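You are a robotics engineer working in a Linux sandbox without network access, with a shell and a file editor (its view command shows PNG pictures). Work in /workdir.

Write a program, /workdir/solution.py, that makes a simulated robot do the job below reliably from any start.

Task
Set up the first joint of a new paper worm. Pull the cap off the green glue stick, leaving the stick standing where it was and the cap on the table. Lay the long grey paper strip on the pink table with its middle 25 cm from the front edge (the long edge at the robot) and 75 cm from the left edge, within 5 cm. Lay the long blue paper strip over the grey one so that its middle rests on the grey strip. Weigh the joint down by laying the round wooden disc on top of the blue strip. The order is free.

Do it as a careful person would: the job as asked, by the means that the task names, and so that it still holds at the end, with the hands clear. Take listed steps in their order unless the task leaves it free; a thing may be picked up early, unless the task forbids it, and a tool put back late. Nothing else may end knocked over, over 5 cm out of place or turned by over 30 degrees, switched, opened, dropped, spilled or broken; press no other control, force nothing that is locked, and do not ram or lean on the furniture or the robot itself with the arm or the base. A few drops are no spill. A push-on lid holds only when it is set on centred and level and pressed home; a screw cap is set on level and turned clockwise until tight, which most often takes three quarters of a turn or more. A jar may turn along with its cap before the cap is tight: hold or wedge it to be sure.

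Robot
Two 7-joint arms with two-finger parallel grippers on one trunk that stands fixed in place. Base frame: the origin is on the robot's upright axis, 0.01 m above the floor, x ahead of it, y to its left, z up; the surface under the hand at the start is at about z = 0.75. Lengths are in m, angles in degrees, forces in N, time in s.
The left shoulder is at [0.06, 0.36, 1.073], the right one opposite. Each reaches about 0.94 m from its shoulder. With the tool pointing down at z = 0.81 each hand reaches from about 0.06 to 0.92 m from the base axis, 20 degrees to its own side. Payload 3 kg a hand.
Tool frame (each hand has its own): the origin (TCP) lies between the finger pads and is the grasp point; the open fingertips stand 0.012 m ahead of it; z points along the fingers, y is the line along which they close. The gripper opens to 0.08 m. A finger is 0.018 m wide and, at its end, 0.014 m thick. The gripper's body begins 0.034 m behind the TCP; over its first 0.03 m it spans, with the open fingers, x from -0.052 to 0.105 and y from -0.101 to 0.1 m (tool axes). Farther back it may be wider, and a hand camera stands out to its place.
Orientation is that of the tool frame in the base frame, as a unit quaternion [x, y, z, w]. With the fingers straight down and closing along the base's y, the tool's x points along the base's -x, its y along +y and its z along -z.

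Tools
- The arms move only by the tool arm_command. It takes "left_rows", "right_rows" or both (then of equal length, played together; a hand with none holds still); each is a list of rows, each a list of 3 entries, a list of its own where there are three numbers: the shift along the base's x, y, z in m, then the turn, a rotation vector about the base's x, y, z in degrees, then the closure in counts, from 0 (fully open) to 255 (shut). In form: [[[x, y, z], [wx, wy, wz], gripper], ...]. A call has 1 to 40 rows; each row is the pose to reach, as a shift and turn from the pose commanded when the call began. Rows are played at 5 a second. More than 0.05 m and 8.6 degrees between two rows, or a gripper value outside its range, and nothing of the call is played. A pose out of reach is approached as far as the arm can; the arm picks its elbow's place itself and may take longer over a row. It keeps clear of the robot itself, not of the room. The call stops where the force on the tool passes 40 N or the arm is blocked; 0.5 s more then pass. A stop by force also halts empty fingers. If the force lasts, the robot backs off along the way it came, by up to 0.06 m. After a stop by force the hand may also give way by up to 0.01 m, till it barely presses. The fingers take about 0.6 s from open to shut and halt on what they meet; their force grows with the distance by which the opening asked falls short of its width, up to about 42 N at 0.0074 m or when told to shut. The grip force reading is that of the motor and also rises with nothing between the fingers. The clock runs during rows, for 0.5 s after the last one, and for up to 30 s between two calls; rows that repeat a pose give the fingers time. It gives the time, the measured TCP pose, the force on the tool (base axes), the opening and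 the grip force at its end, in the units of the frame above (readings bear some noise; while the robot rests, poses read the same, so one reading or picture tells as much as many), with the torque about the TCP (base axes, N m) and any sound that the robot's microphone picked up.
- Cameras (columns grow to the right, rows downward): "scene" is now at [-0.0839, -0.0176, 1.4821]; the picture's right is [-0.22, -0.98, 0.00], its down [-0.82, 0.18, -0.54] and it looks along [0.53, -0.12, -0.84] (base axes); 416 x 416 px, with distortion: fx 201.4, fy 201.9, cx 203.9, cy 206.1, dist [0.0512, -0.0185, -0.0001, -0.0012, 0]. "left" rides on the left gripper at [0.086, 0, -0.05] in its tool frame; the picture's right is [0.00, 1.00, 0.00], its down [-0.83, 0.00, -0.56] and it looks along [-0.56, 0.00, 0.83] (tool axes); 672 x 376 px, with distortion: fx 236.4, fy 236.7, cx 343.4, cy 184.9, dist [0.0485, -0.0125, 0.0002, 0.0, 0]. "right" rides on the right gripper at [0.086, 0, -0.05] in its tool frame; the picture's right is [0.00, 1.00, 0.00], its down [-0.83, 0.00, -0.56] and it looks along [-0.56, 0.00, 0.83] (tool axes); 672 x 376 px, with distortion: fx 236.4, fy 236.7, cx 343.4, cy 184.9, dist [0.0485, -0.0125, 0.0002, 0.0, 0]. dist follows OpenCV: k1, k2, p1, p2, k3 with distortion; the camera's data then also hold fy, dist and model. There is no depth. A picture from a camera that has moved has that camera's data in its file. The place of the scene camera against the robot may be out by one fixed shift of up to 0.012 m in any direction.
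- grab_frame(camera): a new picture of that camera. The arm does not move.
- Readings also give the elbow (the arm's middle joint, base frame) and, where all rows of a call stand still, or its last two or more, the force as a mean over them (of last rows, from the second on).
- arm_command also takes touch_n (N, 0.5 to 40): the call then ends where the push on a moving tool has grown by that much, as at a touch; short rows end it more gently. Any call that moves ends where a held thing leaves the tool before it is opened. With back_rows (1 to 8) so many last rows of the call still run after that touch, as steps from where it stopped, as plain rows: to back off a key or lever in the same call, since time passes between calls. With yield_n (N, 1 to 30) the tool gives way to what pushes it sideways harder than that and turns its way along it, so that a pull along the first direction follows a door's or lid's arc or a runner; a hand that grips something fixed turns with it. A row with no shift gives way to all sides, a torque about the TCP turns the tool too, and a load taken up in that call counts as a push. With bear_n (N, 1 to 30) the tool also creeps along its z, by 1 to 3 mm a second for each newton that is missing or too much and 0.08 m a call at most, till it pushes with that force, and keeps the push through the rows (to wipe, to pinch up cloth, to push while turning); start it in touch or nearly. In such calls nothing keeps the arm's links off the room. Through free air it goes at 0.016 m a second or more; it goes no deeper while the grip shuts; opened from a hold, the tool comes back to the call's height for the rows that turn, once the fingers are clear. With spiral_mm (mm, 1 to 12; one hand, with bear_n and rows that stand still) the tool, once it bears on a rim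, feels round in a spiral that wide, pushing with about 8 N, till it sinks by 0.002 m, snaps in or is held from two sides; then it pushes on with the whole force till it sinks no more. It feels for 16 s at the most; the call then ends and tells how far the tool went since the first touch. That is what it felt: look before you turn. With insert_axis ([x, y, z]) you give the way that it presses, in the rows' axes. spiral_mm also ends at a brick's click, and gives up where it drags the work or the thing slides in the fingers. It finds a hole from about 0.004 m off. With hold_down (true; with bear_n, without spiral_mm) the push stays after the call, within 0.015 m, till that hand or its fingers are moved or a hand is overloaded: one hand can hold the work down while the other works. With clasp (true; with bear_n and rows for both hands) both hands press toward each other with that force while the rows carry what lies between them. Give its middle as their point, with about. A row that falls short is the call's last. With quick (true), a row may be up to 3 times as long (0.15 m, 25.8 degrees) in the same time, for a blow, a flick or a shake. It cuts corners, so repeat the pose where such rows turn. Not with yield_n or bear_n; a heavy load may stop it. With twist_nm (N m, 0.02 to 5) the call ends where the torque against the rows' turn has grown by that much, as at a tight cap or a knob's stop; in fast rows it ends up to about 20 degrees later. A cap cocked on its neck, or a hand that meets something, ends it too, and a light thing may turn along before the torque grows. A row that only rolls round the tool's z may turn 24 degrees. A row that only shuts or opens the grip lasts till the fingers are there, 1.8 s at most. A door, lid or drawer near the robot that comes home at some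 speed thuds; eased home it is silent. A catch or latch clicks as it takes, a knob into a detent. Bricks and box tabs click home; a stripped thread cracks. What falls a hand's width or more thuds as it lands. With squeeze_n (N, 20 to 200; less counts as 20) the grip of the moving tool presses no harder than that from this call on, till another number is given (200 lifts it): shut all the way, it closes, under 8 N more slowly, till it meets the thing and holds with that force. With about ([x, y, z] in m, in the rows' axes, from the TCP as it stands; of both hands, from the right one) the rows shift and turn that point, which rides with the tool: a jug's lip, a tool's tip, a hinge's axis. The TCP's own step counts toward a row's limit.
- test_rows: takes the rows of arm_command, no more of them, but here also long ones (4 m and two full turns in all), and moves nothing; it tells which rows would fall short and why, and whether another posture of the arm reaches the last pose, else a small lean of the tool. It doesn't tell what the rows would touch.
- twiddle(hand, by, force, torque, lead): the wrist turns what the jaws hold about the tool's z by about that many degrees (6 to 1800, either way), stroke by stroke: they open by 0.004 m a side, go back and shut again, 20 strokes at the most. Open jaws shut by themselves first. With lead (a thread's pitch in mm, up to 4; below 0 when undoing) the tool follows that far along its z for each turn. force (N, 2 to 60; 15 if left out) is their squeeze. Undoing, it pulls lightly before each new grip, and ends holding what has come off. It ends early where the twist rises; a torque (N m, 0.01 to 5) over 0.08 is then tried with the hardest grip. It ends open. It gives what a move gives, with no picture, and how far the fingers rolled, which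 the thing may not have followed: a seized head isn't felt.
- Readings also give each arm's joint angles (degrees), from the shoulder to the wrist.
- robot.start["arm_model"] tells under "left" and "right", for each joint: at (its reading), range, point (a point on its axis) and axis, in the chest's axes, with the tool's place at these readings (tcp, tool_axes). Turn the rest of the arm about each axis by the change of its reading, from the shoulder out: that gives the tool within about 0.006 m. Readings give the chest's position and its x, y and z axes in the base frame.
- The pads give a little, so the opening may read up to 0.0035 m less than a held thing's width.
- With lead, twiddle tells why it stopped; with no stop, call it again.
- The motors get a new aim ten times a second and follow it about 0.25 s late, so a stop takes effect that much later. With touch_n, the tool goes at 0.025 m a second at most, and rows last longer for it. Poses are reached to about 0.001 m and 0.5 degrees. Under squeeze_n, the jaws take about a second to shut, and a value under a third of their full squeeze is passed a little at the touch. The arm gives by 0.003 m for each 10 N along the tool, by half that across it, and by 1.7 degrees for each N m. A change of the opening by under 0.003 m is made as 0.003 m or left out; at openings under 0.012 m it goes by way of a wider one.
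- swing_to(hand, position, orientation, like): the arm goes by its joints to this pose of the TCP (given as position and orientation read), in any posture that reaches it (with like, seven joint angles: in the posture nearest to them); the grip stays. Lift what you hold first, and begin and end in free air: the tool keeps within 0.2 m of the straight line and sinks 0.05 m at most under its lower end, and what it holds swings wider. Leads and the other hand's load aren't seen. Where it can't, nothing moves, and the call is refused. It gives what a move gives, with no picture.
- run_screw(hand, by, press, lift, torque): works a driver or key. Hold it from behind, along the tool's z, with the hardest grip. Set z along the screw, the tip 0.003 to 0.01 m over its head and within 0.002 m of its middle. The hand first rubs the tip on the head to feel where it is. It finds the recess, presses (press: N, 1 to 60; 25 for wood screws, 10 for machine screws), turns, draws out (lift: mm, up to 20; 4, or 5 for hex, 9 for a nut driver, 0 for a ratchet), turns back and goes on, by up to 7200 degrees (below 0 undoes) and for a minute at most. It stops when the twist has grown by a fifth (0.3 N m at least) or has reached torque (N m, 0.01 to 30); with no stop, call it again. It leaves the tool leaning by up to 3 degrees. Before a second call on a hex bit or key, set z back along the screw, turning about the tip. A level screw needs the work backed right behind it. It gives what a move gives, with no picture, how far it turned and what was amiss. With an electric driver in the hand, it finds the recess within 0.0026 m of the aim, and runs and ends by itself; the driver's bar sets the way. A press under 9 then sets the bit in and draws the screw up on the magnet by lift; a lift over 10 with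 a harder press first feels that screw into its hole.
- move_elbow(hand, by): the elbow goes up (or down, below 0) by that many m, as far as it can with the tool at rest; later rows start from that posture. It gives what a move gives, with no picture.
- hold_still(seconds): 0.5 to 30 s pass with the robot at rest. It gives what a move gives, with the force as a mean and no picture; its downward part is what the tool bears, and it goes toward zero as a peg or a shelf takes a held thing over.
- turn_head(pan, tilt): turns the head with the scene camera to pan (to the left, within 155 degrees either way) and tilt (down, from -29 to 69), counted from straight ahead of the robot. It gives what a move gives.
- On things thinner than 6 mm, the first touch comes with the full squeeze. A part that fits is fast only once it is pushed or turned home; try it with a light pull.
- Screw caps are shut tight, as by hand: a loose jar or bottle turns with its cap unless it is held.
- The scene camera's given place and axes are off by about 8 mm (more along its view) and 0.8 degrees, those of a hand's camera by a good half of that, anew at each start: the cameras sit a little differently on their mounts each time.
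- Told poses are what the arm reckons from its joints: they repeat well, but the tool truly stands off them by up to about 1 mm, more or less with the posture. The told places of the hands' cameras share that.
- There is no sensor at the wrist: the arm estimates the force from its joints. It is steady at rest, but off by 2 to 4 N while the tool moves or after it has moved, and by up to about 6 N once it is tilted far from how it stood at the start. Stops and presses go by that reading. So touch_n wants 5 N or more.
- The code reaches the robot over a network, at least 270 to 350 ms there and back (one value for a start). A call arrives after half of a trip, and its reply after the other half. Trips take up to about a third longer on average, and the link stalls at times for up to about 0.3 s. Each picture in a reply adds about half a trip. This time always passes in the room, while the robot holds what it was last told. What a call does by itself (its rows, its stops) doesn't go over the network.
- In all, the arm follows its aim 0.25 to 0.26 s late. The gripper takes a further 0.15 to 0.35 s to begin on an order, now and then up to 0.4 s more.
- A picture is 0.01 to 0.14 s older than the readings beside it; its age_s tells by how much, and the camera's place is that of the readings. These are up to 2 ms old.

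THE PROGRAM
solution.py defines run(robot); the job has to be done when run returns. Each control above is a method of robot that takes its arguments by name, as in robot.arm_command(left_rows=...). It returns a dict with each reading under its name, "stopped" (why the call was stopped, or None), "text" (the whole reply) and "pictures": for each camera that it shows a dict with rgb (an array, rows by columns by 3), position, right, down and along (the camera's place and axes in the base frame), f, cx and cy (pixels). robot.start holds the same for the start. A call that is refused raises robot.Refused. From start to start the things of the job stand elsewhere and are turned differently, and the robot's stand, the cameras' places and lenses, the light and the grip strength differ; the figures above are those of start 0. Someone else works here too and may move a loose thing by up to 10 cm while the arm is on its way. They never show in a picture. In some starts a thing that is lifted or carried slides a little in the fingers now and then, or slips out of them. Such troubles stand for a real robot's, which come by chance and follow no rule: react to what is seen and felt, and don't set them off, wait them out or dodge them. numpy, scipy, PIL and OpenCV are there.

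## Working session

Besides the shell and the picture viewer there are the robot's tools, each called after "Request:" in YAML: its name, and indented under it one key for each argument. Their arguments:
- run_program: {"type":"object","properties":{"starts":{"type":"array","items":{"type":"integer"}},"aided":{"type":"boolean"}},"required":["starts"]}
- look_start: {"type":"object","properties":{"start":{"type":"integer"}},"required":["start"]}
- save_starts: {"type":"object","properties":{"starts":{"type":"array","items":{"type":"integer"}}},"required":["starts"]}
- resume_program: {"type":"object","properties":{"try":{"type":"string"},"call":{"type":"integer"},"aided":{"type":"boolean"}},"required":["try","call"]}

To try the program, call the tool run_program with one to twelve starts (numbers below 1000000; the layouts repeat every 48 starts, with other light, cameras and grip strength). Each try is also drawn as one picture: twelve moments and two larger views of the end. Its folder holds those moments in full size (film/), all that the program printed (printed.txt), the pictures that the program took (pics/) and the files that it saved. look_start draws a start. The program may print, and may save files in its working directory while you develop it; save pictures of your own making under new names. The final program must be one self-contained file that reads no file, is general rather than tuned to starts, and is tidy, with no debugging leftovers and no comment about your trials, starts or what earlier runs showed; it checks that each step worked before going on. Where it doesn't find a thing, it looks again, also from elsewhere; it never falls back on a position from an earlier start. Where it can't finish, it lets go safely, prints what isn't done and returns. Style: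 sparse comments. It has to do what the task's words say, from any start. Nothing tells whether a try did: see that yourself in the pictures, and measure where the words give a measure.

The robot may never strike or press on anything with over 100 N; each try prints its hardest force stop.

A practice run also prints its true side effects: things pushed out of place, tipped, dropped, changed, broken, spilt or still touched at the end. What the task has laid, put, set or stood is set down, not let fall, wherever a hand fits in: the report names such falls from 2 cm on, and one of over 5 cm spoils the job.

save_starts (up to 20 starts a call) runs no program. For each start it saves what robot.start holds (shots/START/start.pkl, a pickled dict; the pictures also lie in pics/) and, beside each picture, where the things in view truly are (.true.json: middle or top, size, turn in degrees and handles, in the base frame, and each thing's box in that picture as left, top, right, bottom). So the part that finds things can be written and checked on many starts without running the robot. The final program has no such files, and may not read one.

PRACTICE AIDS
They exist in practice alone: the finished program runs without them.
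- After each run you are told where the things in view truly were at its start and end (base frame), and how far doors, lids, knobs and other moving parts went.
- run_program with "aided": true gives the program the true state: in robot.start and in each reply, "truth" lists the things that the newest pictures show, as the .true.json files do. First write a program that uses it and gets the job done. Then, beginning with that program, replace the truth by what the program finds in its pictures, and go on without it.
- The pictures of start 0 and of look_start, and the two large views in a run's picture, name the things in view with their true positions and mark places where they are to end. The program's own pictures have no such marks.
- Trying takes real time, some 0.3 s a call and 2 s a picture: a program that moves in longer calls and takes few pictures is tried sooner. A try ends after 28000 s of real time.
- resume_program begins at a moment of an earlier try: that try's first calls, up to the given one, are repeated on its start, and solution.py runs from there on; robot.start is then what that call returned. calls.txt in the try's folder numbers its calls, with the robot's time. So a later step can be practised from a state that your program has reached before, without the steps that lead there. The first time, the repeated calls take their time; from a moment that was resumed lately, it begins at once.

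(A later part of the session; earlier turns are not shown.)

Request:
run_program:
  starts: [32,33,34,35,36,37]

```text
start 32: the program ran to its end; ended at 618 s after 316 calls; force stops 0; side effects: none; picture: runs/018_start32/film.png
truly, at the start (base frame, m): glue stick middle [0.768, -0.131, 0.794], turned -95.0 degrees; paper strip middle [0.908, 0.31, 0.752], its own corners [[1.05, 0.267, 0.753], [0.777, 0.382, 0.756], [0.767, 0.354, 0.755], [1.039, 0.239, 0.752]], 100% lying open; pink craft table top [0.828, 0.185, 0.751], turned -95.0 degrees; paper strip middle [0.831, 0.038, 0.752], its own corners [[0.934, 0.147, 0.752], [0.713, -0.052, 0.752], [0.729, -0.071, 0.752], [0.951, 0.128, 0.752]], 100% lying open; wooden disc middle [0.59, -0.244, 0.754], turned -25.0 degrees; paper slip middle [0.674, -0.323, 0.752], its own corners [[0.639, -0.27, 0.752], [0.636, -0.375, 0.752], [0.71, -0.376, 0.752], [0.713, -0.271, 0.752]], 100% lying open; paper circle middle [0.696, -0.204, 0.752], its own corners [[0.678, -0.184, 0.752], [0.675, -0.222, 0.752], [0.713, -0.225, 0.752], [0.716, -0.187, 0.752]], 100% lying open; glue cap middle [0.768, -0.131, 0.825], turned -95.0 degrees; mixing dish middle [0.809, -0.336, 0.762], turned -95.0 degrees; glue stick knob middle [0.768, -0.131, 0.757], turned to -0.0 degrees (shut 0.0, open 360.0); paint brush middle [0.883, -0.246, 0.755], turned -1.0 degrees; paint brush middle [0.892, -0.209, 0.755], turned -13.0 degrees; googly eye middle [0.933, -0.365, 0.757], turned 45.0 degrees; googly eye middle [0.933, -0.404, 0.757], turned 115.0 degrees; small tray middle [0.945, -0.379, 0.758], turned -95.0 degrees
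truly, at the end (base frame, m): glue stick middle [0.768, -0.131, 0.794], turned -95.0 degrees; paper strip middle [0.908, 0.31, 0.752], its own corners [[1.05, 0.267, 0.753], [0.777, 0.382, 0.756], [0.767, 0.354, 0.755], [1.039, 0.239, 0.752]], 100% lying open; pink craft table top [0.828, 0.185, 0.751], turned -95.0 degrees; paper strip middle [0.831, 0.038, 0.752], its own corners [[0.934, 0.147, 0.752], [0.713, -0.052, 0.752], [0.729, -0.071, 0.752], [0.951, 0.128, 0.752]], 100% lying open; wooden disc middle [0.59, -0.244, 0.754], turned -25.0 degrees; paper slip middle [0.674, -0.323, 0.752], its own corners [[0.639, -0.27, 0.752], [0.636, -0.375, 0.752], [0.71, -0.376, 0.752], [0.713, -0.271, 0.752]], 100% lying open; mixing dish middle [0.809, -0.336, 0.762], turned -95.0 degrees; paper circle middle [0.696, -0.204, 0.752], its own corners [[0.678, -0.184, 0.752], [0.675, -0.222, 0.752], [0.713, -0.225, 0.752], [0.716, -0.187, 0.752]], 100% lying open; glue middle [0.768, -0.131, 0.798], slid to -0.0 (shut 0.0, open 0.004); glue stick knob middle [0.768, -0.131, 0.757], turned to 0.0 degrees (shut 0.0, open 360.0); glue cap middle [0.674, -0.08, 0.763], turned -97.0 degrees; paint brush middle [0.883, -0.246, 0.755], turned -1.0 degrees; googly eye middle [0.933, -0.365, 0.757], turned 45.0 degrees; googly eye middle [0.933, -0.404, 0.757], turned 115.0 degrees
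truly, parts that move: glue stick knob turns from 0 (shut) to 360 (open) degrees: -0 at the start, -0 to -0 on the way, 0 at the end; peg's sprung half turns from 0 (shut) to 14 (open) degrees: -0 at the start, -0 to -0 on the way, -0 at the end; peg's sprung half turns from 0 (shut) to 14 (open) degrees: -0 at the start, -0 to -0 on the way, -0 at the end; peg's sprung half turns from 0 (shut) to 14 (open) degrees: -0 at the start, -0 to -0 on the way, -0 at the end; glue slides from 0 (shut) to 4 (open) mm: -0 at the start, -0 to -0 on the way, -0 at the end
trouble: no room to cross the strips
trouble: no room to cross the strips
trouble: no room to cross the strips
trouble: no room to cross the strips
trouble: no room to cross the strips
trouble: no room to cross the strips
trouble: no room to cross the strips
trouble: no room to cross the strips
trouble: no room to cross the strips
not done: the grey strip is in its place; the blue strip's middle is on the grey one; the disc is on the joint

start 33: the program ran to its end; ended at 261 s after 124 calls; force stops 0; side effects: none; picture: runs/018_start33/film.png
truly, at the start (base frame, m): glue stick middle [0.665, -0.206, 0.799], turned -89.0 degrees; paper strip middle [0.752, 0.248, 0.757], its own corners [[0.898, 0.222, 0.757], [0.613, 0.304, 0.76], [0.606, 0.275, 0.759], [0.89, 0.194, 0.756]], 100% lying open; pink craft table top [0.687, 0.114, 0.756], turned -89.0 degrees; paper strip middle [0.708, -0.031, 0.756], its own corners [[0.797, 0.09, 0.757], [0.601, -0.134, 0.756], [0.619, -0.152, 0.756], [0.816, 0.073, 0.757]], 100% lying open; wooden disc middle [0.499, -0.284, 0.759], turned -7.0 degrees; glue cap middle [0.665, -0.206, 0.83], turned -89.0 degrees; paper circle middle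 [0.602, -0.288, 0.756], its own corners [[0.583, -0.27, 0.756], [0.584, -0.308, 0.756], [0.622, -0.307, 0.756], [0.621, -0.269, 0.756]], 100% lying open; glue stick knob middle [0.665, -0.206, 0.762], turned to -0.0 degrees (shut 0.0, open 360.0); paper slip middle [0.595, -0.408, 0.756], its own corners [[0.554, -0.36, 0.756], [0.564, -0.464, 0.756], [0.637, -0.457, 0.756], [0.627, -0.353, 0.756]], 100% lying open; jar cap middle [0.81, -0.044, 0.79], turned -89.0 degrees; jar cap middle [0.785, -0.07, 0.79], turned -89.0 degrees; mixing dish middle [0.73, -0.405, 0.766], turned -89.0 degrees; paint jar middle [0.81, -0.044, 0.775], turned -89.0 degrees; paint jar middle [0.785, -0.07, 0.775], turned -89.0 degrees; jar cap middle [0.794, -0.099, 0.79], turned -89.0 degrees; pen cap middle [0.554, 0.466, 0.762], turned -170.0 degrees
truly, at the end (base frame, m): glue stick middle [0.665, -0.207, 0.799], turned -89.0 degrees; paper strip middle [0.488, 0.111, 0.756], its own corners [[0.619, 0.042, 0.757], [0.374, 0.207, 0.758], [0.358, 0.182, 0.758], [0.604, 0.017, 0.757]], 100% lying open; pink craft table top [0.687, 0.114, 0.756], turned -89.0 degrees; paper strip middle [0.49, 0.111, 0.756], its own corners [[0.564, 0.241, 0.757], [0.396, -0.005, 0.756], [0.417, -0.021, 0.756], [0.584, 0.226, 0.757]], 100% lying open; wooden disc middle [0.488, 0.11, 0.759], turned 5.0 degrees; paper slip middle [0.595, -0.408, 0.756], its own corners [[0.554, -0.36, 0.756], [0.564, -0.464, 0.756], [0.637, -0.457, 0.756], [0.627, -0.353, 0.756]], 100% lying open; paper circle middle [0.602, -0.288, 0.756], its own corners [[0.583, -0.27, 0.756], [0.584, -0.308, 0.756], [0.622, -0.307, 0.756], [0.621, -0.269, 0.756]], 100% lying open; mixing dish middle [0.73, -0.405, 0.766], turned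 -89.0 degrees; glue middle [0.665, -0.207, 0.802], slid to -0.0 (shut 0.0, open 0.004); glue stick knob middle [0.665, -0.207, 0.762], turned to 0.0 degrees (shut 0.0, open 360.0); paint brush middle [0.794, -0.307, 0.759], turned 5.0 degrees; paint brush middle [0.798, -0.269, 0.759], turned -7.0 degrees; googly eye middle [0.857, -0.42, 0.761], turned 51.0 degrees; googly eye middle [0.862, -0.457, 0.761], turned 121.0 degrees; glue cap middle [0.636, -0.128, 0.767], turned -89.0 degrees; small tray middle [0.871, -0.431, 0.763], turned -89.0 degrees
truly, parts that move: glue stick knob turns from 0 (shut) to 360 (open) degrees: -0 at the start, -0 to -0 on the way, 0 at the end; peg's sprung half turns from 0 (shut) to 14 (open) degrees: -0 at the start, -0 to -0 on the way, -0 at the end; peg's sprung half turns from 0 (shut) to 14 (open) degrees: -0 at the start, -0 to -0 on the way, -0 at the end; peg's sprung half turns from 0 (shut) to 14 (open) degrees: -0 at the start, -0 to -0 on the way, -0 at the end; glue slides from 0 (shut) to 4 (open) mm: -0 at the start, -0 to -0 on the way, -0 at the end
done

start 34: the program ran to its end; ended at 272 s after 138 calls; force stops 0; side effects: none; picture: runs/018_start34/film.png
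truly, at the start (base frame, m): glue stick middle [0.663, -0.203, 0.809], turned -88.0 degrees; paper strip middle [0.742, 0.253, 0.767], its own corners [[0.889, 0.229, 0.767], [0.603, 0.306, 0.77], [0.596, 0.277, 0.769], [0.882, 0.201, 0.767]], 100% lying open; pink craft table top [0.68, 0.118, 0.766], turned -88.0 degrees; paper strip middle [0.703, -0.026, 0.766], its own corners [[0.79, 0.095, 0.767], [0.598, -0.132, 0.767], [0.616, -0.149, 0.767], [0.809, 0.079, 0.767]], 100% lying open; wooden disc middle [0.392, 0.018, 0.769], turned -72.0 degrees; glue cap middle [0.663, -0.203, 0.84], turned -88.0 degrees; paper circle middle [0.602, -0.285, 0.766], its own corners [[0.582, -0.267, 0.766], [0.583, -0.305, 0.766], [0.621, -0.304, 0.766], [0.62, -0.266, 0.766]], 100% lying open; glue stick knob middle [0.663, -0.203, 0.772], turned to -0.0 degrees (shut 0.0, open 360.0); paper slip middle [0.597, -0.406, 0.766], its own corners [[0.554, -0.358, 0.766], [0.566, -0.462, 0.766], [0.639, -0.454, 0.766], [0.628, -0.349, 0.766]], 100% lying open; jar cap middle [0.79, -0.093, 0.8], turned -88.0 degrees; mixing dish middle [0.731, -0.4, 0.777], turned -88.0 degrees; paint brush middle [0.797, -0.263, 0.77], turned -6.0 degrees; jar cap middle [0.781, -0.064, 0.8], turned -88.0 degrees; paint brush middle [0.793, -0.301, 0.77], turned 6.0 degrees; paint jar middle [0.79, -0.093, 0.785], turned -88.0 degrees; jar cap middle [0.811, -0.07, 0.8], turned -88.0 degrees
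truly, at the end (base frame, m): glue stick middle [0.662, -0.203, 0.809], turned -88.0 degrees; paper strip middle [0.482, 0.119, 0.766], its own corners [[0.614, 0.052, 0.767], [0.366, 0.213, 0.768], [0.35, 0.187, 0.768], [0.599, 0.027, 0.767]], 100% lying open; pink craft table top [0.68, 0.118, 0.766], turned -88.0 degrees; paper strip middle [0.483, 0.117, 0.766], its own corners [[0.555, 0.248, 0.767], [0.391, 0.0, 0.766], [0.412, -0.015, 0.767], [0.576, 0.234, 0.767]], 100% lying open; wooden disc middle [0.482, 0.12, 0.769], turned -78.0 degrees; paper slip middle [0.597, -0.406, 0.766], its own corners [[0.554, -0.358, 0.766], [0.566, -0.462, 0.766], [0.639, -0.454, 0.766], [0.628, -0.349, 0.766]], 100% lying open; paper circle middle [0.602, -0.285, 0.766], its own corners [[0.582, -0.267, 0.766], [0.583, -0.305, 0.766], [0.621, -0.304, 0.766], [0.62, -0.266, 0.766]], 100% lying open; mixing dish middle [0.731, -0.4, 0.777], turned -88.0 degrees; glue middle [0.662, -0.203, 0.812], slid to -0.0 (shut 0.0, open 0.004); glue stick knob middle [0.662, -0.203, 0.772], turned to 0.0 degrees (shut 0.0, open 360.0); paint brush middle [0.793, -0.301, 0.77], turned 6.0 degrees; paint brush middle [0.797, -0.263, 0.77], turned -6.0 degrees; googly eye middle [0.858, -0.413, 0.771], turned 52.0 degrees; glue cap middle [0.637, -0.132, 0.777], turned -87.0 degrees; googly eye middle [0.864, -0.451, 0.771], turned 122.0 degrees; small tray middle [0.873, -0.424, 0.773], turned -88.0 degrees
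truly, parts that move: glue stick knob turns from 0 (shut) to 360 (open) degrees: -0 at the start, -0 to -0 on the way, 0 at the end; peg's sprung half turns from 0 (shut) to 14 (open) degrees: -0 at the start, -0 to -0 on the way, -0 at the end; peg's sprung half turns from 0 (shut) to 14 (open) degrees: -0 at the start, -0 to -0 on the way, -0 at the end; peg's sprung half turns from 0 (shut) to 14 (open) degrees: -0 at the start, -0 to -0 on the way, -0 at the end; stapler head turns from 4 (shut) to 0 (open) degrees: 4 at the start, 4 to 4 on the way, 4 at the end; glue slides from 0 (shut) to 4 (open) mm: -0 at the start, -0 to -0 on the way, -0 at the end
done

start 35: the program ran to its end; ended at 238 s after 119 calls; force stops 1, the hardest at 40 N; side effects: none; picture: runs/018_start35/film.png
truly, at the start (base frame, m): glue stick middle [0.637, -0.216, 0.8], turned -94.0 degrees; paper strip middle [0.763, 0.229, 0.758], its own corners [[0.906, 0.19, 0.758], [0.63, 0.296, 0.761], [0.62, 0.268, 0.761], [0.896, 0.163, 0.758]], 100% lying open; pink craft table top [0.687, 0.101, 0.757], turned -94.0 degrees; paper strip middle [0.695, -0.045, 0.758], its own corners [[0.794, 0.067, 0.758], [0.579, -0.139, 0.758], [0.596, -0.158, 0.758], [0.811, 0.049, 0.758]], 100% lying open; wooden disc middle [0.336, 0.022, 0.76], turned -172.0 degrees; glue cap middle [0.637, -0.216, 0.831], turned -94.0 degrees; paper circle middle [0.567, -0.292, 0.757], its own corners [[0.549, -0.272, 0.757], [0.547, -0.31, 0.757], [0.585, -0.312, 0.757], [0.587, -0.274, 0.757]], 100% lying open; glue stick knob middle [0.637, -0.216, 0.763], turned to -0.0 degrees (shut 0.0, open 360.0); paper slip middle [0.55, -0.411, 0.757], its own corners [[0.512,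 -0.359, 0.757], [0.513, -0.464, 0.757], [0.587, -0.463, 0.757], [0.586, -0.358, 0.757]], 100% lying open; pen cap middle [0.586, 0.464, 0.763], turned -175.0 degrees; peg's sprung half middle [0.683, 0.486, 0.768], turned to -0.0 degrees (shut 0.0, open 14.0); clothes peg middle [0.681, 0.492, 0.762], turned -74.0 degrees; mixing dish middle [0.684, -0.419, 0.768], turned -94.0 degrees; felt pen middle [0.58, 0.518, 0.763], turned -175.0 degrees
truly, at the end (base frame, m): glue stick middle [0.637, -0.216, 0.8], turned -94.0 degrees; paper strip middle [0.489, 0.11, 0.758], its own corners [[0.613, 0.028, 0.758], [0.384, 0.216, 0.759], [0.366, 0.193, 0.76], [0.595, 0.005, 0.758]], 100% lying open; pink craft table top [0.687, 0.101, 0.757], turned -94.0 degrees; paper strip middle [0.49, 0.111, 0.758], its own corners [[0.577, 0.234, 0.758], [0.386, 0.005, 0.758], [0.405, -0.012, 0.758], [0.596, 0.217, 0.758]], 100% lying open; wooden disc middle [0.488, 0.112, 0.761], turned 164.0 degrees; paper slip middle [0.55, -0.411, 0.757], its own corners [[0.512, -0.359, 0.757], [0.513, -0.464, 0.757], [0.587, -0.463, 0.757], [0.586, -0.358, 0.757]], 100% lying open; mixing dish middle [0.684, -0.419, 0.768], turned -94.0 degrees; paper circle middle [0.567, -0.292, 0.757], its own corners [[0.549, -0.272, 0.757], [0.547, -0.31, 0.757], [0.585, -0.312, 0.757], [0.587, -0.274, 0.757]], 100% lying open; glue middle [0.637, -0.216, 0.803], slid to -0.0 (shut 0.0, open 0.004); paint brush middle [0.756, -0.328, 0.761], turned 0.0 degrees; glue stick knob middle [0.637, -0.216, 0.763], turned to 0.0 degrees (shut 0.0, open 360.0); paint brush middle [0.763, -0.29, 0.761], turned -12.0 degrees; googly eye middle [0.809, -0.445, 0.762], turned 46.0 degrees; googly eye middle [0.811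, -0.483, 0.762], turned 116.0 degrees; small tray middle [0.822, -0.458, 0.764], turned -94.0 degrees; googly eye middle [0.838, -0.431, 0.762], turned -94.0 degrees
truly, parts that move: glue stick knob turns from 0 (shut) to 360 (open) degrees: -0 at the start, -0 to -0 on the way, 0 at the end; peg's sprung half turns from 0 (shut) to 14 (open) degrees: -0 at the start, -0 to -0 on the way, -0 at the end; peg's sprung half turns from 0 (shut) to 14 (open) degrees: -0 at the start, -0 to -0 on the way, -0 at the end; peg's sprung half turns from 0 (shut) to 14 (open) degrees: -0 at the start, -0 to -0 on the way, -0 at the end; stapler head turns from 4 (shut) to 0 (open) degrees: 4 at the start, 4 to 4 on the way, 4 at the end; glue slides from 0 (shut) to 4 (open) mm: -0 at the start, -0 to -0 on the way, -0 at the end
done

start 36: the program ran to its end; ended at 261 s after 136 calls; force stops 0; side effects: none; picture: runs/018_start36/film.png
truly, at the start (base frame, m): glue stick middle [0.609, -0.223, 0.806], turned -91.0 degrees; paper strip middle [0.712, 0.229, 0.764], its own corners [[0.857, 0.197, 0.764], [0.575, 0.289, 0.767], [0.567, 0.26, 0.766], [0.848, 0.169, 0.763]], 100% lying open; pink craft table top [0.642, 0.097, 0.763], turned -91.0 degrees; paper strip middle [0.658, -0.048, 0.763], its own corners [[0.752, 0.069, 0.764], [0.547, -0.148, 0.763], [0.565, -0.166, 0.763], [0.769, 0.051, 0.764]], 100% lying open; wooden disc middle [0.261, -0.162, 0.766], turned -155.0 degrees; glue cap middle [0.609, -0.223, 0.837], turned -91.0 degrees; paper circle middle [0.543, -0.302, 0.763], its own corners [[0.524, -0.283, 0.763], [0.524, -0.321, 0.763], [0.562, -0.321, 0.763], [0.562, -0.283, 0.763]], 100% lying open; paper slip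 middle [0.532, -0.422, 0.763], its own corners [[0.492, -0.372, 0.763], [0.498, -0.476, 0.763], [0.572, -0.472, 0.763], [0.566, -0.367, 0.763]], 100% lying open; glue stick knob middle [0.609, -0.223, 0.769], turned to -0.0 degrees (shut 0.0, open 360.0); pen cap middle [0.522, 0.454, 0.769], turned -172.0 degrees; mixing dish middle [0.667, -0.423, 0.773], turned -91.0 degrees; peg's sprung half middle [0.618, 0.481, 0.773], turned to -0.0 degrees (shut 0.0, open 14.0); clothes peg middle [0.616, 0.487, 0.767], turned -71.0 degrees
truly, at the end (base frame, m): glue stick middle [0.608, -0.223, 0.806], turned -91.0 degrees; paper strip middle [0.443, 0.094, 0.763], its own corners [[0.578, 0.032, 0.764], [0.323, 0.182, 0.765], [0.309, 0.155, 0.765], [0.564, 0.007, 0.764]], 100% lying open; pink craft table top [0.642, 0.097, 0.763], turned -91.0 degrees; paper strip middle [0.442, 0.095, 0.763], its own corners [[0.507, 0.23, 0.764], [0.356, -0.026, 0.763], [0.377, -0.04, 0.763], [0.529, 0.217, 0.764]], 100% lying open; wooden disc middle [0.441, 0.097, 0.766], turned -140.0 degrees; paper slip middle [0.532, -0.422, 0.763], its own corners [[0.492, -0.372, 0.763], [0.498, -0.476, 0.763], [0.572, -0.472, 0.763], [0.566, -0.367, 0.763]], 100% lying open; mixing dish middle [0.667, -0.423, 0.773], turned -91.0 degrees; paper circle middle [0.543, -0.302, 0.763], its own corners [[0.524, -0.283, 0.763], [0.524, -0.321, 0.763], [0.562, -0.321, 0.763], [0.562, -0.283, 0.763]], 100% lying open; glue middle [0.608, -0.223, 0.809], slid to -0.0 (shut 0.0, open 0.004); paint brush middle [0.734, -0.328, 0.766], turned 3.0 degrees; glue stick knob middle [0.608, -0.223, 0.769], turned to 0.0 degrees (shut 0.0, open 360.0); paint brush middle [0.739, -0.29, 0.766], turned -9.0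 degrees; googly eye middle [0.793, -0.442, 0.768], turned 49.0 degrees; googly eye middle [0.796, -0.48, 0.768], turned 119.0 degrees; small tray middle [0.807, -0.455, 0.77], turned -91.0 degrees; googly eye middle [0.821, -0.427, 0.768], turned -91.0 degrees
truly, parts that move: glue stick knob turns from 0 (shut) to 360 (open) degrees: -0 at the start, -0 to -0 on the way, 0 at the end; peg's sprung half turns from 0 (shut) to 14 (open) degrees: -0 at the start, -0 to -0 on the way, -0 at the end; peg's sprung half turns from 0 (shut) to 14 (open) degrees: -0 at the start, -0 to -0 on the way, -0 at the end; peg's sprung half turns from 0 (shut) to 14 (open) degrees: -0 at the start, -0 to -0 on the way, -0 at the end; stapler head turns from 4 (shut) to 0 (open) degrees: 4 at the start, 4 to 4 on the way, 4 at the end; glue slides from 0 (shut) to 4 (open) mm: -0 at the start, -0 to -0 on the way, -0 at the end
the disc slipped out
done

start 37: the program ran to its end; ended at 308 s after 154 calls; force stops 0; side effects: none; picture: runs/018_start37/film.png
truly, at the start (base frame, m): glue stick middle [0.695, -0.196, 0.808], turned -84.0 degrees; paper strip middle [0.742, 0.264, 0.766], its own corners [[0.889, 0.251, 0.767], [0.599, 0.308, 0.77], [0.594, 0.278, 0.769], [0.885, 0.222, 0.766]], 100% lying open; pink craft table top [0.689, 0.126, 0.765], turned -84.0 degrees; paper strip middle [0.722, -0.017, 0.766], its own corners [[0.801, 0.111, 0.766], [0.624, -0.129, 0.766], [0.644, -0.145, 0.766], [0.821, 0.095, 0.766]], 100% lying open; wooden disc middle [0.397, -0.036, 0.768], turned -87.0 degrees; glue cap middle [0.695, -0.196, 0.839], turned -84.0 degrees; paper circle middle [0.639, -0.283, 0.766], its own corners [[0.618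, -0.266, 0.766], [0.622, -0.304, 0.766], [0.66, -0.299, 0.766], [0.656, -0.262, 0.766]], 100% lying open; glue stick knob middle [0.695, -0.196, 0.771], turned to -0.0 degrees (shut 0.0, open 360.0); paper slip middle [0.643, -0.403, 0.766], its own corners [[0.597, -0.358, 0.766], [0.616, -0.461, 0.766], [0.688, -0.448, 0.766], [0.669, -0.345, 0.766]], 100% lying open; mixing dish middle [0.777, -0.388, 0.776], turned -84.0 degrees; paint brush middle [0.832, -0.247, 0.769], turned -2.0 degrees; jar cap middle [0.814, -0.078, 0.8], turned -84.0 degrees; jar cap middle [0.825, -0.022, 0.8], turned -84.0 degrees; paint brush middle [0.831, -0.285, 0.769], turned 10.0 degrees; jar cap middle [0.802, -0.049, 0.8], turned -84.0 degrees; paint jar middle [0.814, -0.078, 0.785], turned -84.0 degrees
truly, at the end (base frame, m): glue stick middle [0.694, -0.196, 0.808], turned -84.0 degrees; paper strip middle [0.488, 0.101, 0.766], its own corners [[0.625, 0.043, 0.766], [0.366, 0.186, 0.768], [0.352, 0.16, 0.768], [0.611, 0.017, 0.766]], 100% lying open; pink craft table top [0.689, 0.126, 0.765], turned -84.0 degrees; paper strip middle [0.489, 0.101, 0.766], its own corners [[0.55, 0.237, 0.766], [0.406, -0.024, 0.766], [0.428, -0.037, 0.766], [0.572, 0.225, 0.766]], 100% lying open; wooden disc middle [0.489, 0.102, 0.769], turned -83.0 degrees; paper slip middle [0.643, -0.403, 0.766], its own corners [[0.597, -0.358, 0.766], [0.616, -0.461, 0.766], [0.688, -0.448, 0.766], [0.669, -0.345, 0.766]], 100% lying open; paper circle middle [0.639, -0.283, 0.766], its own corners [[0.618, -0.266, 0.766], [0.622, -0.304, 0.766], [0.66, -0.299, 0.766], [0.656, -0.262, 0.766]], 100% lying open; mixing dish middle [0.777, -0.388, 0.776], turned -84.0 degrees; glue middle [0.694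, -0.196, 0.812], slid to -0.0 (shut 0.0, open 0.004)
truly, parts that move: glue stick knob turns from 0 (shut) to 360 (open) degrees: -0 at the start, -0 to -0 on the way, 0 at the end; peg's sprung half turns from 0 (shut) to 14 (open) degrees: -0 at the start, -0 to -0 on the way, -0 at the end; peg's sprung half turns from 0 (shut) to 14 (open) degrees: -0 at the start, -0 to -0 on the way, -0 at the end; peg's sprung half turns from 0 (shut) to 14 (open) degrees: -0 at the start, -0 to -0 on the way, -0 at the end; stapler head turns from 4 (shut) to 0 (open) degrees: 4 at the start, 4 to 4 on the way, 4 at the end; staple magazine turns from 0 (shut) to 7 (open) degrees: 7 at the start, 7 to 7 on the way, 7 at the end; glue slides from 0 (shut) to 4 (open) mm: -0 at the start, -0 to -0 on the way, -0 at the end
trouble: the disc is not between the fingers
done
```

```bash
cd /workdir && ls && ls runs | tail -5 && wc -l dev/p1_view.py dev/p2_job.py && cat dev/p1_view.py
```

```text
__pycache__
dev
pics
runs
shots
solution.py
start0
v
018_start33
018_start34
018_start35
018_start36
018_start37
  430 dev/p1_view.py
  826 dev/p2_job.py
 1256 total
"""First joint of a paper worm: cross two paper strips, weigh them down, uncap the glue stick.

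The strips are slid under the fingertips so that they stay uncreased; the blue one is raised
into a low arch that passes over the grey one's end and is let down on its middle.
"""
from collections import namedtuple
from functools import cached_property

import cv2
import numpy as np
from scipy import ndimage
from scipy.optimize import least_squares
from scipy.spatial.transform import Rotation

UP = np.array([0.0, 0.0, 1.0])

FROM_FRONT, FROM_LEFT = 0.25, 0.75
ROUGH_TABLE_Z, TABLE_WIDTH, WORK_DEPTH = 0.75, 1.5, 0.8
TABLE_COLOUR = np.array([1.0, 0.62, 0.62])
STRIP_LENGTH = 0.297
STRIP_WIDTH = {"grey": 0.030, "blue": 0.025}
JOINT_HEIGHT = 0.002  # two strips lying loosely; pressed together they creep
DISC_RADIUS, DISC_HEIGHT = 0.030, 0.006
CAP_RADIUS, CAP_HEIGHT = 0.0118, 0.023
STICK_RADIUS, CAPPED_HEIGHT = 0.011, 0.085
RADIUS = {"disc": DISC_RADIUS, "cap": CAP_RADIUS}
JOINT = ("grey", "blue", "disc")

OPEN, SHUT, TIP = 0.08, 255, 0.012
PAD = np.array([0.001, 0.045, 0.002])  # where an open finger's pad appears, in the tool frame
EASY_REACH = (0.33, 0.73)  # level distance from the shoulder, fingers down
MOST_STRAIN = 0.05
VIEW_HEIGHT, TRAVEL_HEIGHT, CARRY_HEIGHT = 0.25, 0.14, 0.014
SKIM = 0.0014  # fingertips that touch paper drag it along
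PRESS_DEPTH = 0.005  # the arm's give turns this into about 10 N
ARCH_OPENING = 0.072  # any tighter would crease the paper
RUN_UP = 0.185  # from the grey strip's middle to where the blue one is arched
CAP_GRIP_HEIGHT, CAP_DOWN_PITCH = 0.077, 122

PARKING = {"left": 0.42, "right": 0.66}  # from the table's middle
SURVEY = (("left", (0.42, 0.30, 1.10, 270, 92)),
          ("right", (0.58, -0.34, 1.07, 180, 88)),
          ("right", (0.38, -0.18, 1.10, 180, 78)),
          ("right", (0.58, -0.42, 1.05, 110, 40)),
          ("left", (0.50, 0.06, 1.10, 145, 88)),
          ("left", (0.52, 0.17, 1.10, 180, 88)))

# outlines seen from above, as circles (toward the hand's camera, aside, radius)
POINT_SHAPE = np.zeros((1, 3))
FINGER_SHAPE = np.array([(0, -0.047, 0.011), (0, 0.047, 0.011)])
HAND_SHAPE = np.array([(0, y, 0.03) for y in np.linspace(-0.08, 0.08, 7)]
                      + [(-0.035, 0, 0.022), (0.055, 0, 0.015), (0.088, 0, 0.02)])
LEANING_SHAPE = HAND_SHAPE + [0.02, 0, 0.005]
CAP_SHAPE = np.array([(0, 0, 0.04), (0.06, 0, 0.02), (0.11, 0, 0.025)])
PULL_SHAPE = np.array([(-0.06, y, 0.03) for y in (-0.08, -0.04, 0.04, 0.08)] + [(-0.12, 0, 0.04), (0.12, 0, 0.02)])


class Trouble(Exception):
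    """A step did not work out."""


class Slipped(Trouble):
    """A held thing left the fingers."""


Slide = namedtuple("Slide", "arm route shape")


# ---------------------------------------------------------------- geometry

def heading(angle):
    a = np.radians(angle)
    return np.stack([np.cos(a), np.sin(a)], -1)


def bearing(v):
    return float(np.degrees(np.arctan2(v[1], v[0])))


def nearest_turn(angle, to, period=180):
    return to + (angle - to + period / 2) % period - period / 2


def length(v):
    return np.linalg.norm(v, axis=-1)


def tool_axes(yaw, pitch=90):
    """Fingers down with the camera toward yaw; a lower pitch swings the fingers toward yaw."""
    out, p = np.append(heading(yaw), 0), np.radians(pitch)
    x, z = out * np.sin(p) + UP * np.cos(p), out * np.cos(p) - UP * np.sin(p)
    return np.column_stack([x, np.cross(z, x), z])


def tool_angles(axes, near_yaw):
    return nearest_turn(bearing(axes[:, 1]) + 90, near_yaw, 360), bearing((axes[2, 0], -axes[2, 2]))


class Grid:
    """Square cells over a part of the table."""

    def __init__(self, low, high, step):
        self.low, self.step = np.array(low, float), step
        axes = [np.arange(a, b, step) for a, b in zip(low, high)]
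        self.xy = np.stack(np.meshgrid(*axes, indexing="ij"), -1)

    def read(self, field, xy):
        cells = np.moveaxis((xy - self.low) / self.step, -1, 0)
        return ndimage.map_coordinates(field, cells, order=1, cval=0)

    def distance(self, free):
        return ndimage.distance_transform_edt(free) * self.step


def lifted(xy, z):
    xy = np.asarray(xy, float)
    return np.concatenate([xy, np.full(xy.shape[:-1] + (1,), z)], -1)


def midline(strip, reach, aside=0.0):
    return strip[:2] + aside * heading(strip[2] + 90) + np.outer(np.linspace(-reach, reach, 61), heading(strip[2]))


def in_strip(strip, xy):
    """Coordinates along and across a strip (x, y, angle), from its middle."""
    return (xy - strip[:2]) @ heading(strip[2]), (xy - strip[:2]) @ heading(strip[2] + 90)


def crossing(first, second):
    normals = heading(np.array([first[2], second[2]]) + 90)
    return np.linalg.solve(normals, [normals[0] @ first[:2], normals[1] @ second[:2]])


# ---------------------------------------------------------------- pictures

def disk(radius):
    return cv2.getStructuringElement(cv2.MORPH_ELLIPSE, (2 * radius + 1,) * 2)


def morph(mask, operation, radius):
    return cv2.morphologyEx(mask.astype(np.uint8), operation, disk(radius)) > 0


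def blobs(mask, least):
    """The connected parts of a mask with at least so many pixels, largest first."""
    _, labels, stats, _ = cv2.connectedComponentsWithStats(mask.astype(np.uint8), connectivity=4)
    areas = stats[1:, cv2.CC_STAT_AREA]
    return [labels == i + 1 for i in np.argsort(-areas) if areas[i] >= least]


class View:
    """A picture with its camera model; colours are judged against the table's own."""

    def __init__(self, picture, shift=(0, 0, 0)):
        self.rgb = cv2.GaussianBlur(np.asarray(picture["rgb"], np.float32), (0, 0), 0.8)
        self.axes = np.array([picture[k] for k in ("right", "down", "along")], float)
        self.origin = np.array(picture["position"], float) + np.asarray(shift) @ self.axes
        self.focal = np.array([picture["f"], picture.get("fy", picture["f"])], float)
        self.centre = np.array([picture["cx"], picture["cy"]], float)
        self.dist = np.array(picture.get("dist", np.zeros(5)), float)
        self.clear = np.ones(self.rgb.shape[:2], bool)

    def hide_fingers(self, position, axes, opening):
        hidden = np.zeros(self.clear.shape, np.uint8)
        outline = ((-0.002, 0.013), (0.016, 0.013), (0.031, -0.03), (0.031, -0.045), (0, -0.045))
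        for side in (-1, 1):
            corners = np.array([(x, side * (opening / 2 + y), z) for x in (-0.011, 0.011) for y, z in outline])
            pixels = self.project(position + corners @ axes.T).astype(np.int32)
            cv2.fillConvexPoly(hidden, cv2.convexHull(pixels), 1)
        self.clear = hidden == 0

    def project(self, points):
        p = (points - self.origin) @ self.axes.T
        x, y = np.moveaxis(p[..., :2] / np.maximum(p[..., 2:], 1e-3), -1, 0)
        k1, k2, p1, p2, k3 = self.dist
        r = np.minimum(x * x + y * y, 4)
        bent = np.stack([x * k + 2 * p1 * x * y + p2 * (r + 2 * x * x),
                         y * k + 2 * p2 * x * y + p1 * (r + 2 * y * y)], -1)
        return np.clip(bent * self.focal + self.centre, -5000, 5000)

    def rays(self, pixels):
        bent = (np.asarray(pixels, float).reshape(-1, 1, 2) - self.centre) / self.focal
        return lifted(cv2.undistortPoints(bent, np.eye(3), self.dist)[:, 0], 1) @ self.axes

    def on_plane(self, pixels, z):
        rays = self.rays(pixels)
        return self.origin[:2] + rays[:, :2] * (z - self.origin[2]) / np.minimum(rays[:, 2:], -1e-3)

    def sample(self, image, points):
        return cv2.remap(image.astype(np.float32), self.project(points).astype(np.float32),
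                         None, cv2.INTER_LINEAR)

    @cached_property
    def hsv(self):
        """Hue, saturation and value, balanced so that the table has hue 0 and value 1."""
        hue, saturation, value = cv2.split(cv2.cvtColor(self.rgb / 255, cv2.COLOR_RGB2HSV))
        likely = self.clear & ((hue < 30) | (hue > 305)) & (saturation > 0.2) & (value > 0.2)
        pink = np.median(self.rgb[likely], axis=0) if likely.sum() > 100 else 200 * TABLE_COLOUR
        balanced = (self.rgb * TABLE_COLOUR / pink).astype(np.float32)
        hue, saturation, value = cv2.split(cv2.cvtColor(balanced, cv2.COLOR_RGB2HSV))
        return nearest_turn(hue, 100, 360), saturation, value

    @cached_property
    def table(self):
        """Bare table: the wide, smooth area that is pink, or bleached by the lamp."""
        hue, saturation, value = self.hsv
        smooth = np.log(cv2.GaussianBlur(self.rgb, (0, 0), 1.0) + 30)
        slope = np.hypot(cv2.Sobel(smooth, -1, 1, 0), cv2.Sobel(smooth, -1, 0, 1)).max(2) / 8
        pink = (hue > -45) & (hue < 17) & (saturation > 0.22) & (saturation < 0.62) & (value > 0.3)
        bleached = (value > 0.98) & (saturation < 0.28)
        allowed = (pink | bleached) & self.clear
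        parts = blobs(morph(allowed & (slope < 0.028), cv2.MORPH_OPEN, 2), 1000)
        parts = [part for part in parts if pink[part].mean() > 0.3]
        mask = np.zeros(pink.shape, bool)
        for part in parts:
            if part.sum() > 0.4 * parts[0].sum():
                mask |= part
        return ndimage.binary_dilation(mask, iterations=3, mask=allowed)

    def coloured(self, name):
        hue, saturation, value = self.hsv
        if name == "blue":
            mask = (hue > 190) & (hue < 245) & (saturation > 0.45)
        elif name == "green":
            mask = (hue > 75) & (hue < 195) & (saturation > 0.1) & (saturation < 0.8)
        elif name == "wood":
            mask = (hue > 17) & (hue < 62) & (saturation > 0.15) & (saturation < 0.66) & (value > 0.5)
        else:
            around = cv2.blur(cv2.morphologyEx(value, cv2.MORPH_CLOSE, np.ones((61, 61))), (9, 9))
            mask = (saturation < np.where((hue < -25) | (hue > 245), 0.4, 0.25)) & (value < 0.82 * around)
        return morph(mask & self.clear, cv2.MORPH_OPEN, 1)

    def outlines(self, mask, z, least=30):
        """The outlines of a mask's parts, dropped onto the plane at height z."""
        contours, _ = cv2.findContours(mask.astype(np.uint8), cv2.RETR_LIST, cv2.CHAIN_APPROX_NONE)
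        return [self.on_plane(c[:, 0], z) for c in contours if cv2.contourArea(c) >= least]

    def share(self, mask, points):
        """The share of the points that appear within the mask."""
        return self.sample(mask, np.reshape(points, (1, -1, 3))).mean()

    def overlooks(self, xy, z):
        """Whether a place is seen closely and steeply enough to tell what lies there."""
        return length(xy - self.origin[:2]) < min(1.8 * (self.origin[2] - z), 0.62)


def pad_ray(view, pad):
    """The line of sight to the dark pad that appears near its expected place; or None."""
    light = view.rgb.max(2)
    window = np.zeros(light.shape, np.uint8)
    cv2.circle(window, tuple(int(c) for c in view.project(pad)), 75, 1, -1)
    dark, bright = np.percentile(light[window > 0], [4, 45])
    parts = blobs(morph((light < (dark + bright) / 2) & (window > 0), cv2.MORPH_OPEN, 6), 700)
    if not parts or parts[0].sum() > 6000:
        return None
    hull = cv2.moments(cv2.convexHull(np.argwhere(parts[0])[:, ::-1].astype(np.int32)))
    ray = view.rays([hull["m10"] / hull["m00"], hull["m01"] / hull["m00"]])[0]
    return ray / length(ray)


def camera_shift(picture, position, axes):
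    """How far a hand camera sits off its told place, from where the open pads appear; or None."""
    pads = position + PAD * [[1, -1, 1], [1, 1, 1]] @ axes.T
    shift = np.zeros(3)
    for _ in range(3):
        view = View(picture, shift)
        rays = [pad_ray(view, pad) for pad in pads]
        if any(ray is None for ray in rays):
            return None
        across = [np.eye(3) - np.outer(ray, ray) for ray in rays]
        origin = np.linalg.solve(sum(across), sum(a @ pad for a, pad in zip(across, pads)))
        shift = shift + view.axes @ (origin - view.origin)
    miss = max(length(a @ (pad - origin)) for a, pad in zip(across, pads))
    return shift if miss < 0.0015 and length(shift) < 0.04 else None


# ---------------------------------------------------------------- finding things

def find_strip(view, name, z, on_table):
    """(x, y, angle) of a strip whose two ends are in view; its middle may be covered."""
    width = STRIP_WIDTH[name]
    pieces = []
    for outline in view.outlines(view.coloured(name), z + 0.001):
        outline = outline.astype(np.float32)
        short, long = sorted(cv2.minAreaRect(outline)[1])
        if abs(short - width) < 0.014 and long > 0.04 and cv2.contourArea(outline) > 0.6 * short * long:
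            pieces.append(outline)
    for i, first in enumerate(pieces):
        for second in pieces[i:]:
            points = np.vstack([first, second])
            centre, (a, b), angle = cv2.minAreaRect(points)
            if abs(max(a, b) - STRIP_LENGTH) > 0.025 or min(a, b) > width + 0.016:
                continue
            strip = np.array([*centre, angle if a > b else angle + 90])
            whole = view.share(view.clear, lifted(midline(strip, max(a, b) / 2 + 0.004)[[0, -1]], z)) > 0.95
            flanks = min(view.share(view.table, lifted(midline(strip, 0.14, aside), z)) for aside in (-0.03, 0.03))
            if whole and flanks > 0.35 and view.overlooks(strip[:2], z) and on_table(strip[:2]):
                return strip
    return None


def recentre(view, name, strip, z):
    """The strip shifted sideways to where parts of it are seen in full width; or None."""
    asides = np.arange(-0.03, 0.0305, 0.001)
    seen = view.sample(view.coloured(name), lifted([midline(strip, 0.11, aside) for aside in asides], z + 0.001))
    whole = seen[:, np.abs(seen.sum(0) * 0.001 - STRIP_WIDTH[name]) < 0.004]
    if whole.shape[1] < 4:
        return None
    return strip + np.append(np.median(asides @ whole / whole.sum(0)) * heading(strip[2] + 90), 0)


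def find_disc(view, z, on_table):
    best, most = None, 0.55
    for outline in view.outlines(view.coloured("wood"), z + DISC_HEIGHT / 2):
        if cv2.contourArea(outline.astype(np.float32)) < 0.0015 or not on_table(outline).any():
            continue
        seeds = outline[::len(outline) // 24 + 1, None] + DISC_RADIUS * heading(np.arange(0, 360, 10))
        seeds = seeds.reshape(-1, 2)
        votes = (np.abs(length(outline[::len(outline) // 200 + 1] - seeds[:, None]) - DISC_RADIUS) < 0.003).sum(1)
        *centre, radius = least_squares(lambda c: length(outline - c[:2]) - c[2],
                                        [*seeds[votes.argmax()], DISC_RADIUS], loss="cauchy", f_scale=0.002).x
        centre = np.array(centre)
        rim = centre + radius * heading(np.arange(0, 360, 10))
        filled = view.share(view.coloured("wood"), lifted((rim + centre) / 2, z + DISC_HEIGHT))
        traced = np.mean(length(rim[:, None] - outline).min(1) < 0.0035)
        whole = view.share(view.clear, lifted(centre + 1.15 * (rim - centre), z + DISC_HEIGHT)) > 0.92
        fits = abs(radius - DISC_RADIUS) < 0.0045 and filled > 0.6 and whole
        if fits and traced > most and view.overlooks(centre, z) and on_table(centre):
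            best, most = centre, traced
    return best


def find_loose_cap(view, z, stick, on_table):
    """The stubby green thing nearest to the stick, whichever way up it lies."""
    green = view.coloured("green").astype(np.uint8)
    girth = stick + (STICK_RADIUS + 0.008) * heading(np.arange(0, 360, 30))
    outline = view.project(np.vstack([lifted(girth, z), lifted(girth, z + CAPPED_HEIGHT)]))
    cv2.fillConvexPoly(green, cv2.convexHull(outline.astype(np.int32)), 0)
    found = []
    for part in blobs(green, 40):
        hull = cv2.convexHull(np.argwhere(part)[:, ::-1].astype(np.int32))[:, 0]
        rays = view.rays(hull)
        rays /= length(rays)[:, None]
        centre = view.on_plane((hull.min(0) + hull.max(0)) / 2, z + CAP_RADIUS)[0]
        toward = lifted(centre, z + CAP_RADIUS) - view.origin
        across = np.linalg.svd(toward[None])[2][1:]
        short, long = sorted(cv2.minAreaRect((length(toward) * rays @ across.T).astype(np.float32))[1])
        if short > 0.013 and 0.017 < long < 0.038 and view.overlooks(centre, z) and on_table(centre):
            found.append(centre)
    found = [centre for centre in found if length(centre - stick) < 0.7]
    return min(found, key=lambda centre: length(centre - stick), default=None)


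def find_stick(views, grid, z, on_table):
    """Where the views agree on something green, slim and upright."""
    score = np.zeros(grid.xy.shape[:2])
    for view in views:
        green = view.coloured("green")
        toward = view.origin[:2] - grid.xy
        skin = grid.xy + STICK_RADIUS * toward / (length(toward)[..., None] + 1e-6)
        foot, top = (np.mean([view.sample(green, lifted(skin, z + h)) for h in heights], axis=0)
                     for heights in ((0.005, 0.016, 0.024), (0.056, 0.068, 0.08)))
        score += (0.4 * foot + 0.6 * top) * (1 - view.sample(view.table, lifted(grid.xy, z + 0.04)))
    score = cv2.blur(score, (3, 3)) * on_table(grid.xy)
    return grid.xy[np.unravel_index(score.argmax(), score.shape)] if score.max() > 1.2 else None


def fit_cap(view, guess, top):
    """Centre of the upright cap near the guess, from the free side of its upper rim."""
    ring = heading(np.arange(0, 360, 15))
    green, centre = view.coloured("green"), np.array(guess)

    def rim(xy, z, radius=CAP_RADIUS):
        return view.project(lifted(xy + radius * ring, z))

    for margin in (0.015, 0.004):
        window = np.zeros(green.shape, np.uint8)
        cv2.fillConvexPoly(window, rim(centre, top, CAP_RADIUS + margin).astype(np.int32), 1)
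        parts = blobs(green & (window > 0), 80)
        if not parts:
            return None
        free = ring[ring @ (rim(centre, top) - rim(centre, top - 0.01)).mean(0) > -0.5]
        extent = (np.argwhere(parts[0])[:, ::-1] @ free.T).max(0) + 1.5
        fit = least_squares(lambda c: (rim(c, top) @ free.T).max(0) - extent, centre, loss="soft_l1", x_scale=0.001)
        centre = fit.x
    pixel = length(lifted(centre, top) - view.origin) / view.focal[0]
    filled = view.share(green, lifted(centre + CAP_RADIUS / 2 * ring, top))
    return centre if filled > 0.7 and np.abs(fit.fun).mean() * pixel < 0.0015 else None


def find_edges(views, z):
    """The table's front left corner and its directions to the back and to the right."""
    rims = []
    for view in views:
        inner = ndimage.binary_erosion(view.clear, iterations=4)
        top = ndimage.binary_fill_holes(view.table)
        pixels = np.argwhere(top & ~morph(top, cv2.MORPH_ERODE, 1) & inner)[:, ::-1]
        if len(pixels):
            rims.append(view.on_plane(pixels, z))
    if not rims:
        return None
    rim = np.unique(np.round(np.vstack(rims) / 0.004), axis=0) * 0.004

    def bare(points):
        return np.max([view.sample(view.table, lifted(points, z)[None]) for view in views], axis=0).mean()

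    def best_line(points, outward):
        offsets = points @ outward
        levels = np.arange(-1.5, 1.5, 0.003)
        counts = ndimage.uniform_filter1d(np.histogram(offsets, levels)[0] * 5.0, 5)
        for i in np.argsort(-counts)[:25]:
            on = points[np.abs(offsets - levels[i]) < 0.009]
            if len(on) > 30 and bare(on + 0.04 * outward) < 0.3 and bare(on - 0.03 * outward) > 0.6:
                return on
        return points[:0]

    angles = np.arange(-25, 25.1, 0.5)
    sharpness = [(np.histogram(rim @ heading(a), np.arange(0, 0.7, 0.008))[0] ** 2.0).sum() for a in angles]
    front = best_line(rim, -heading(angles[np.argmax(sharpness)]))
    if len(front) < 100:
        return None
    back = np.linalg.svd(front - front.mean(0), full_matrices=False)[2][1]
    back *= np.sign(back[0])
    right = np.array([back[1], -back[0]])
    depth = (rim - front.mean(0)) @ back
    side = best_line(rim[(depth > 0.015) & (depth < 0.6) & (rim @ right < np.percentile(front @ right, 10))], -right)
    if not len(side):
        return None
    return back * (front @ back).mean() + right * (side @ right).mean(), back, right
```

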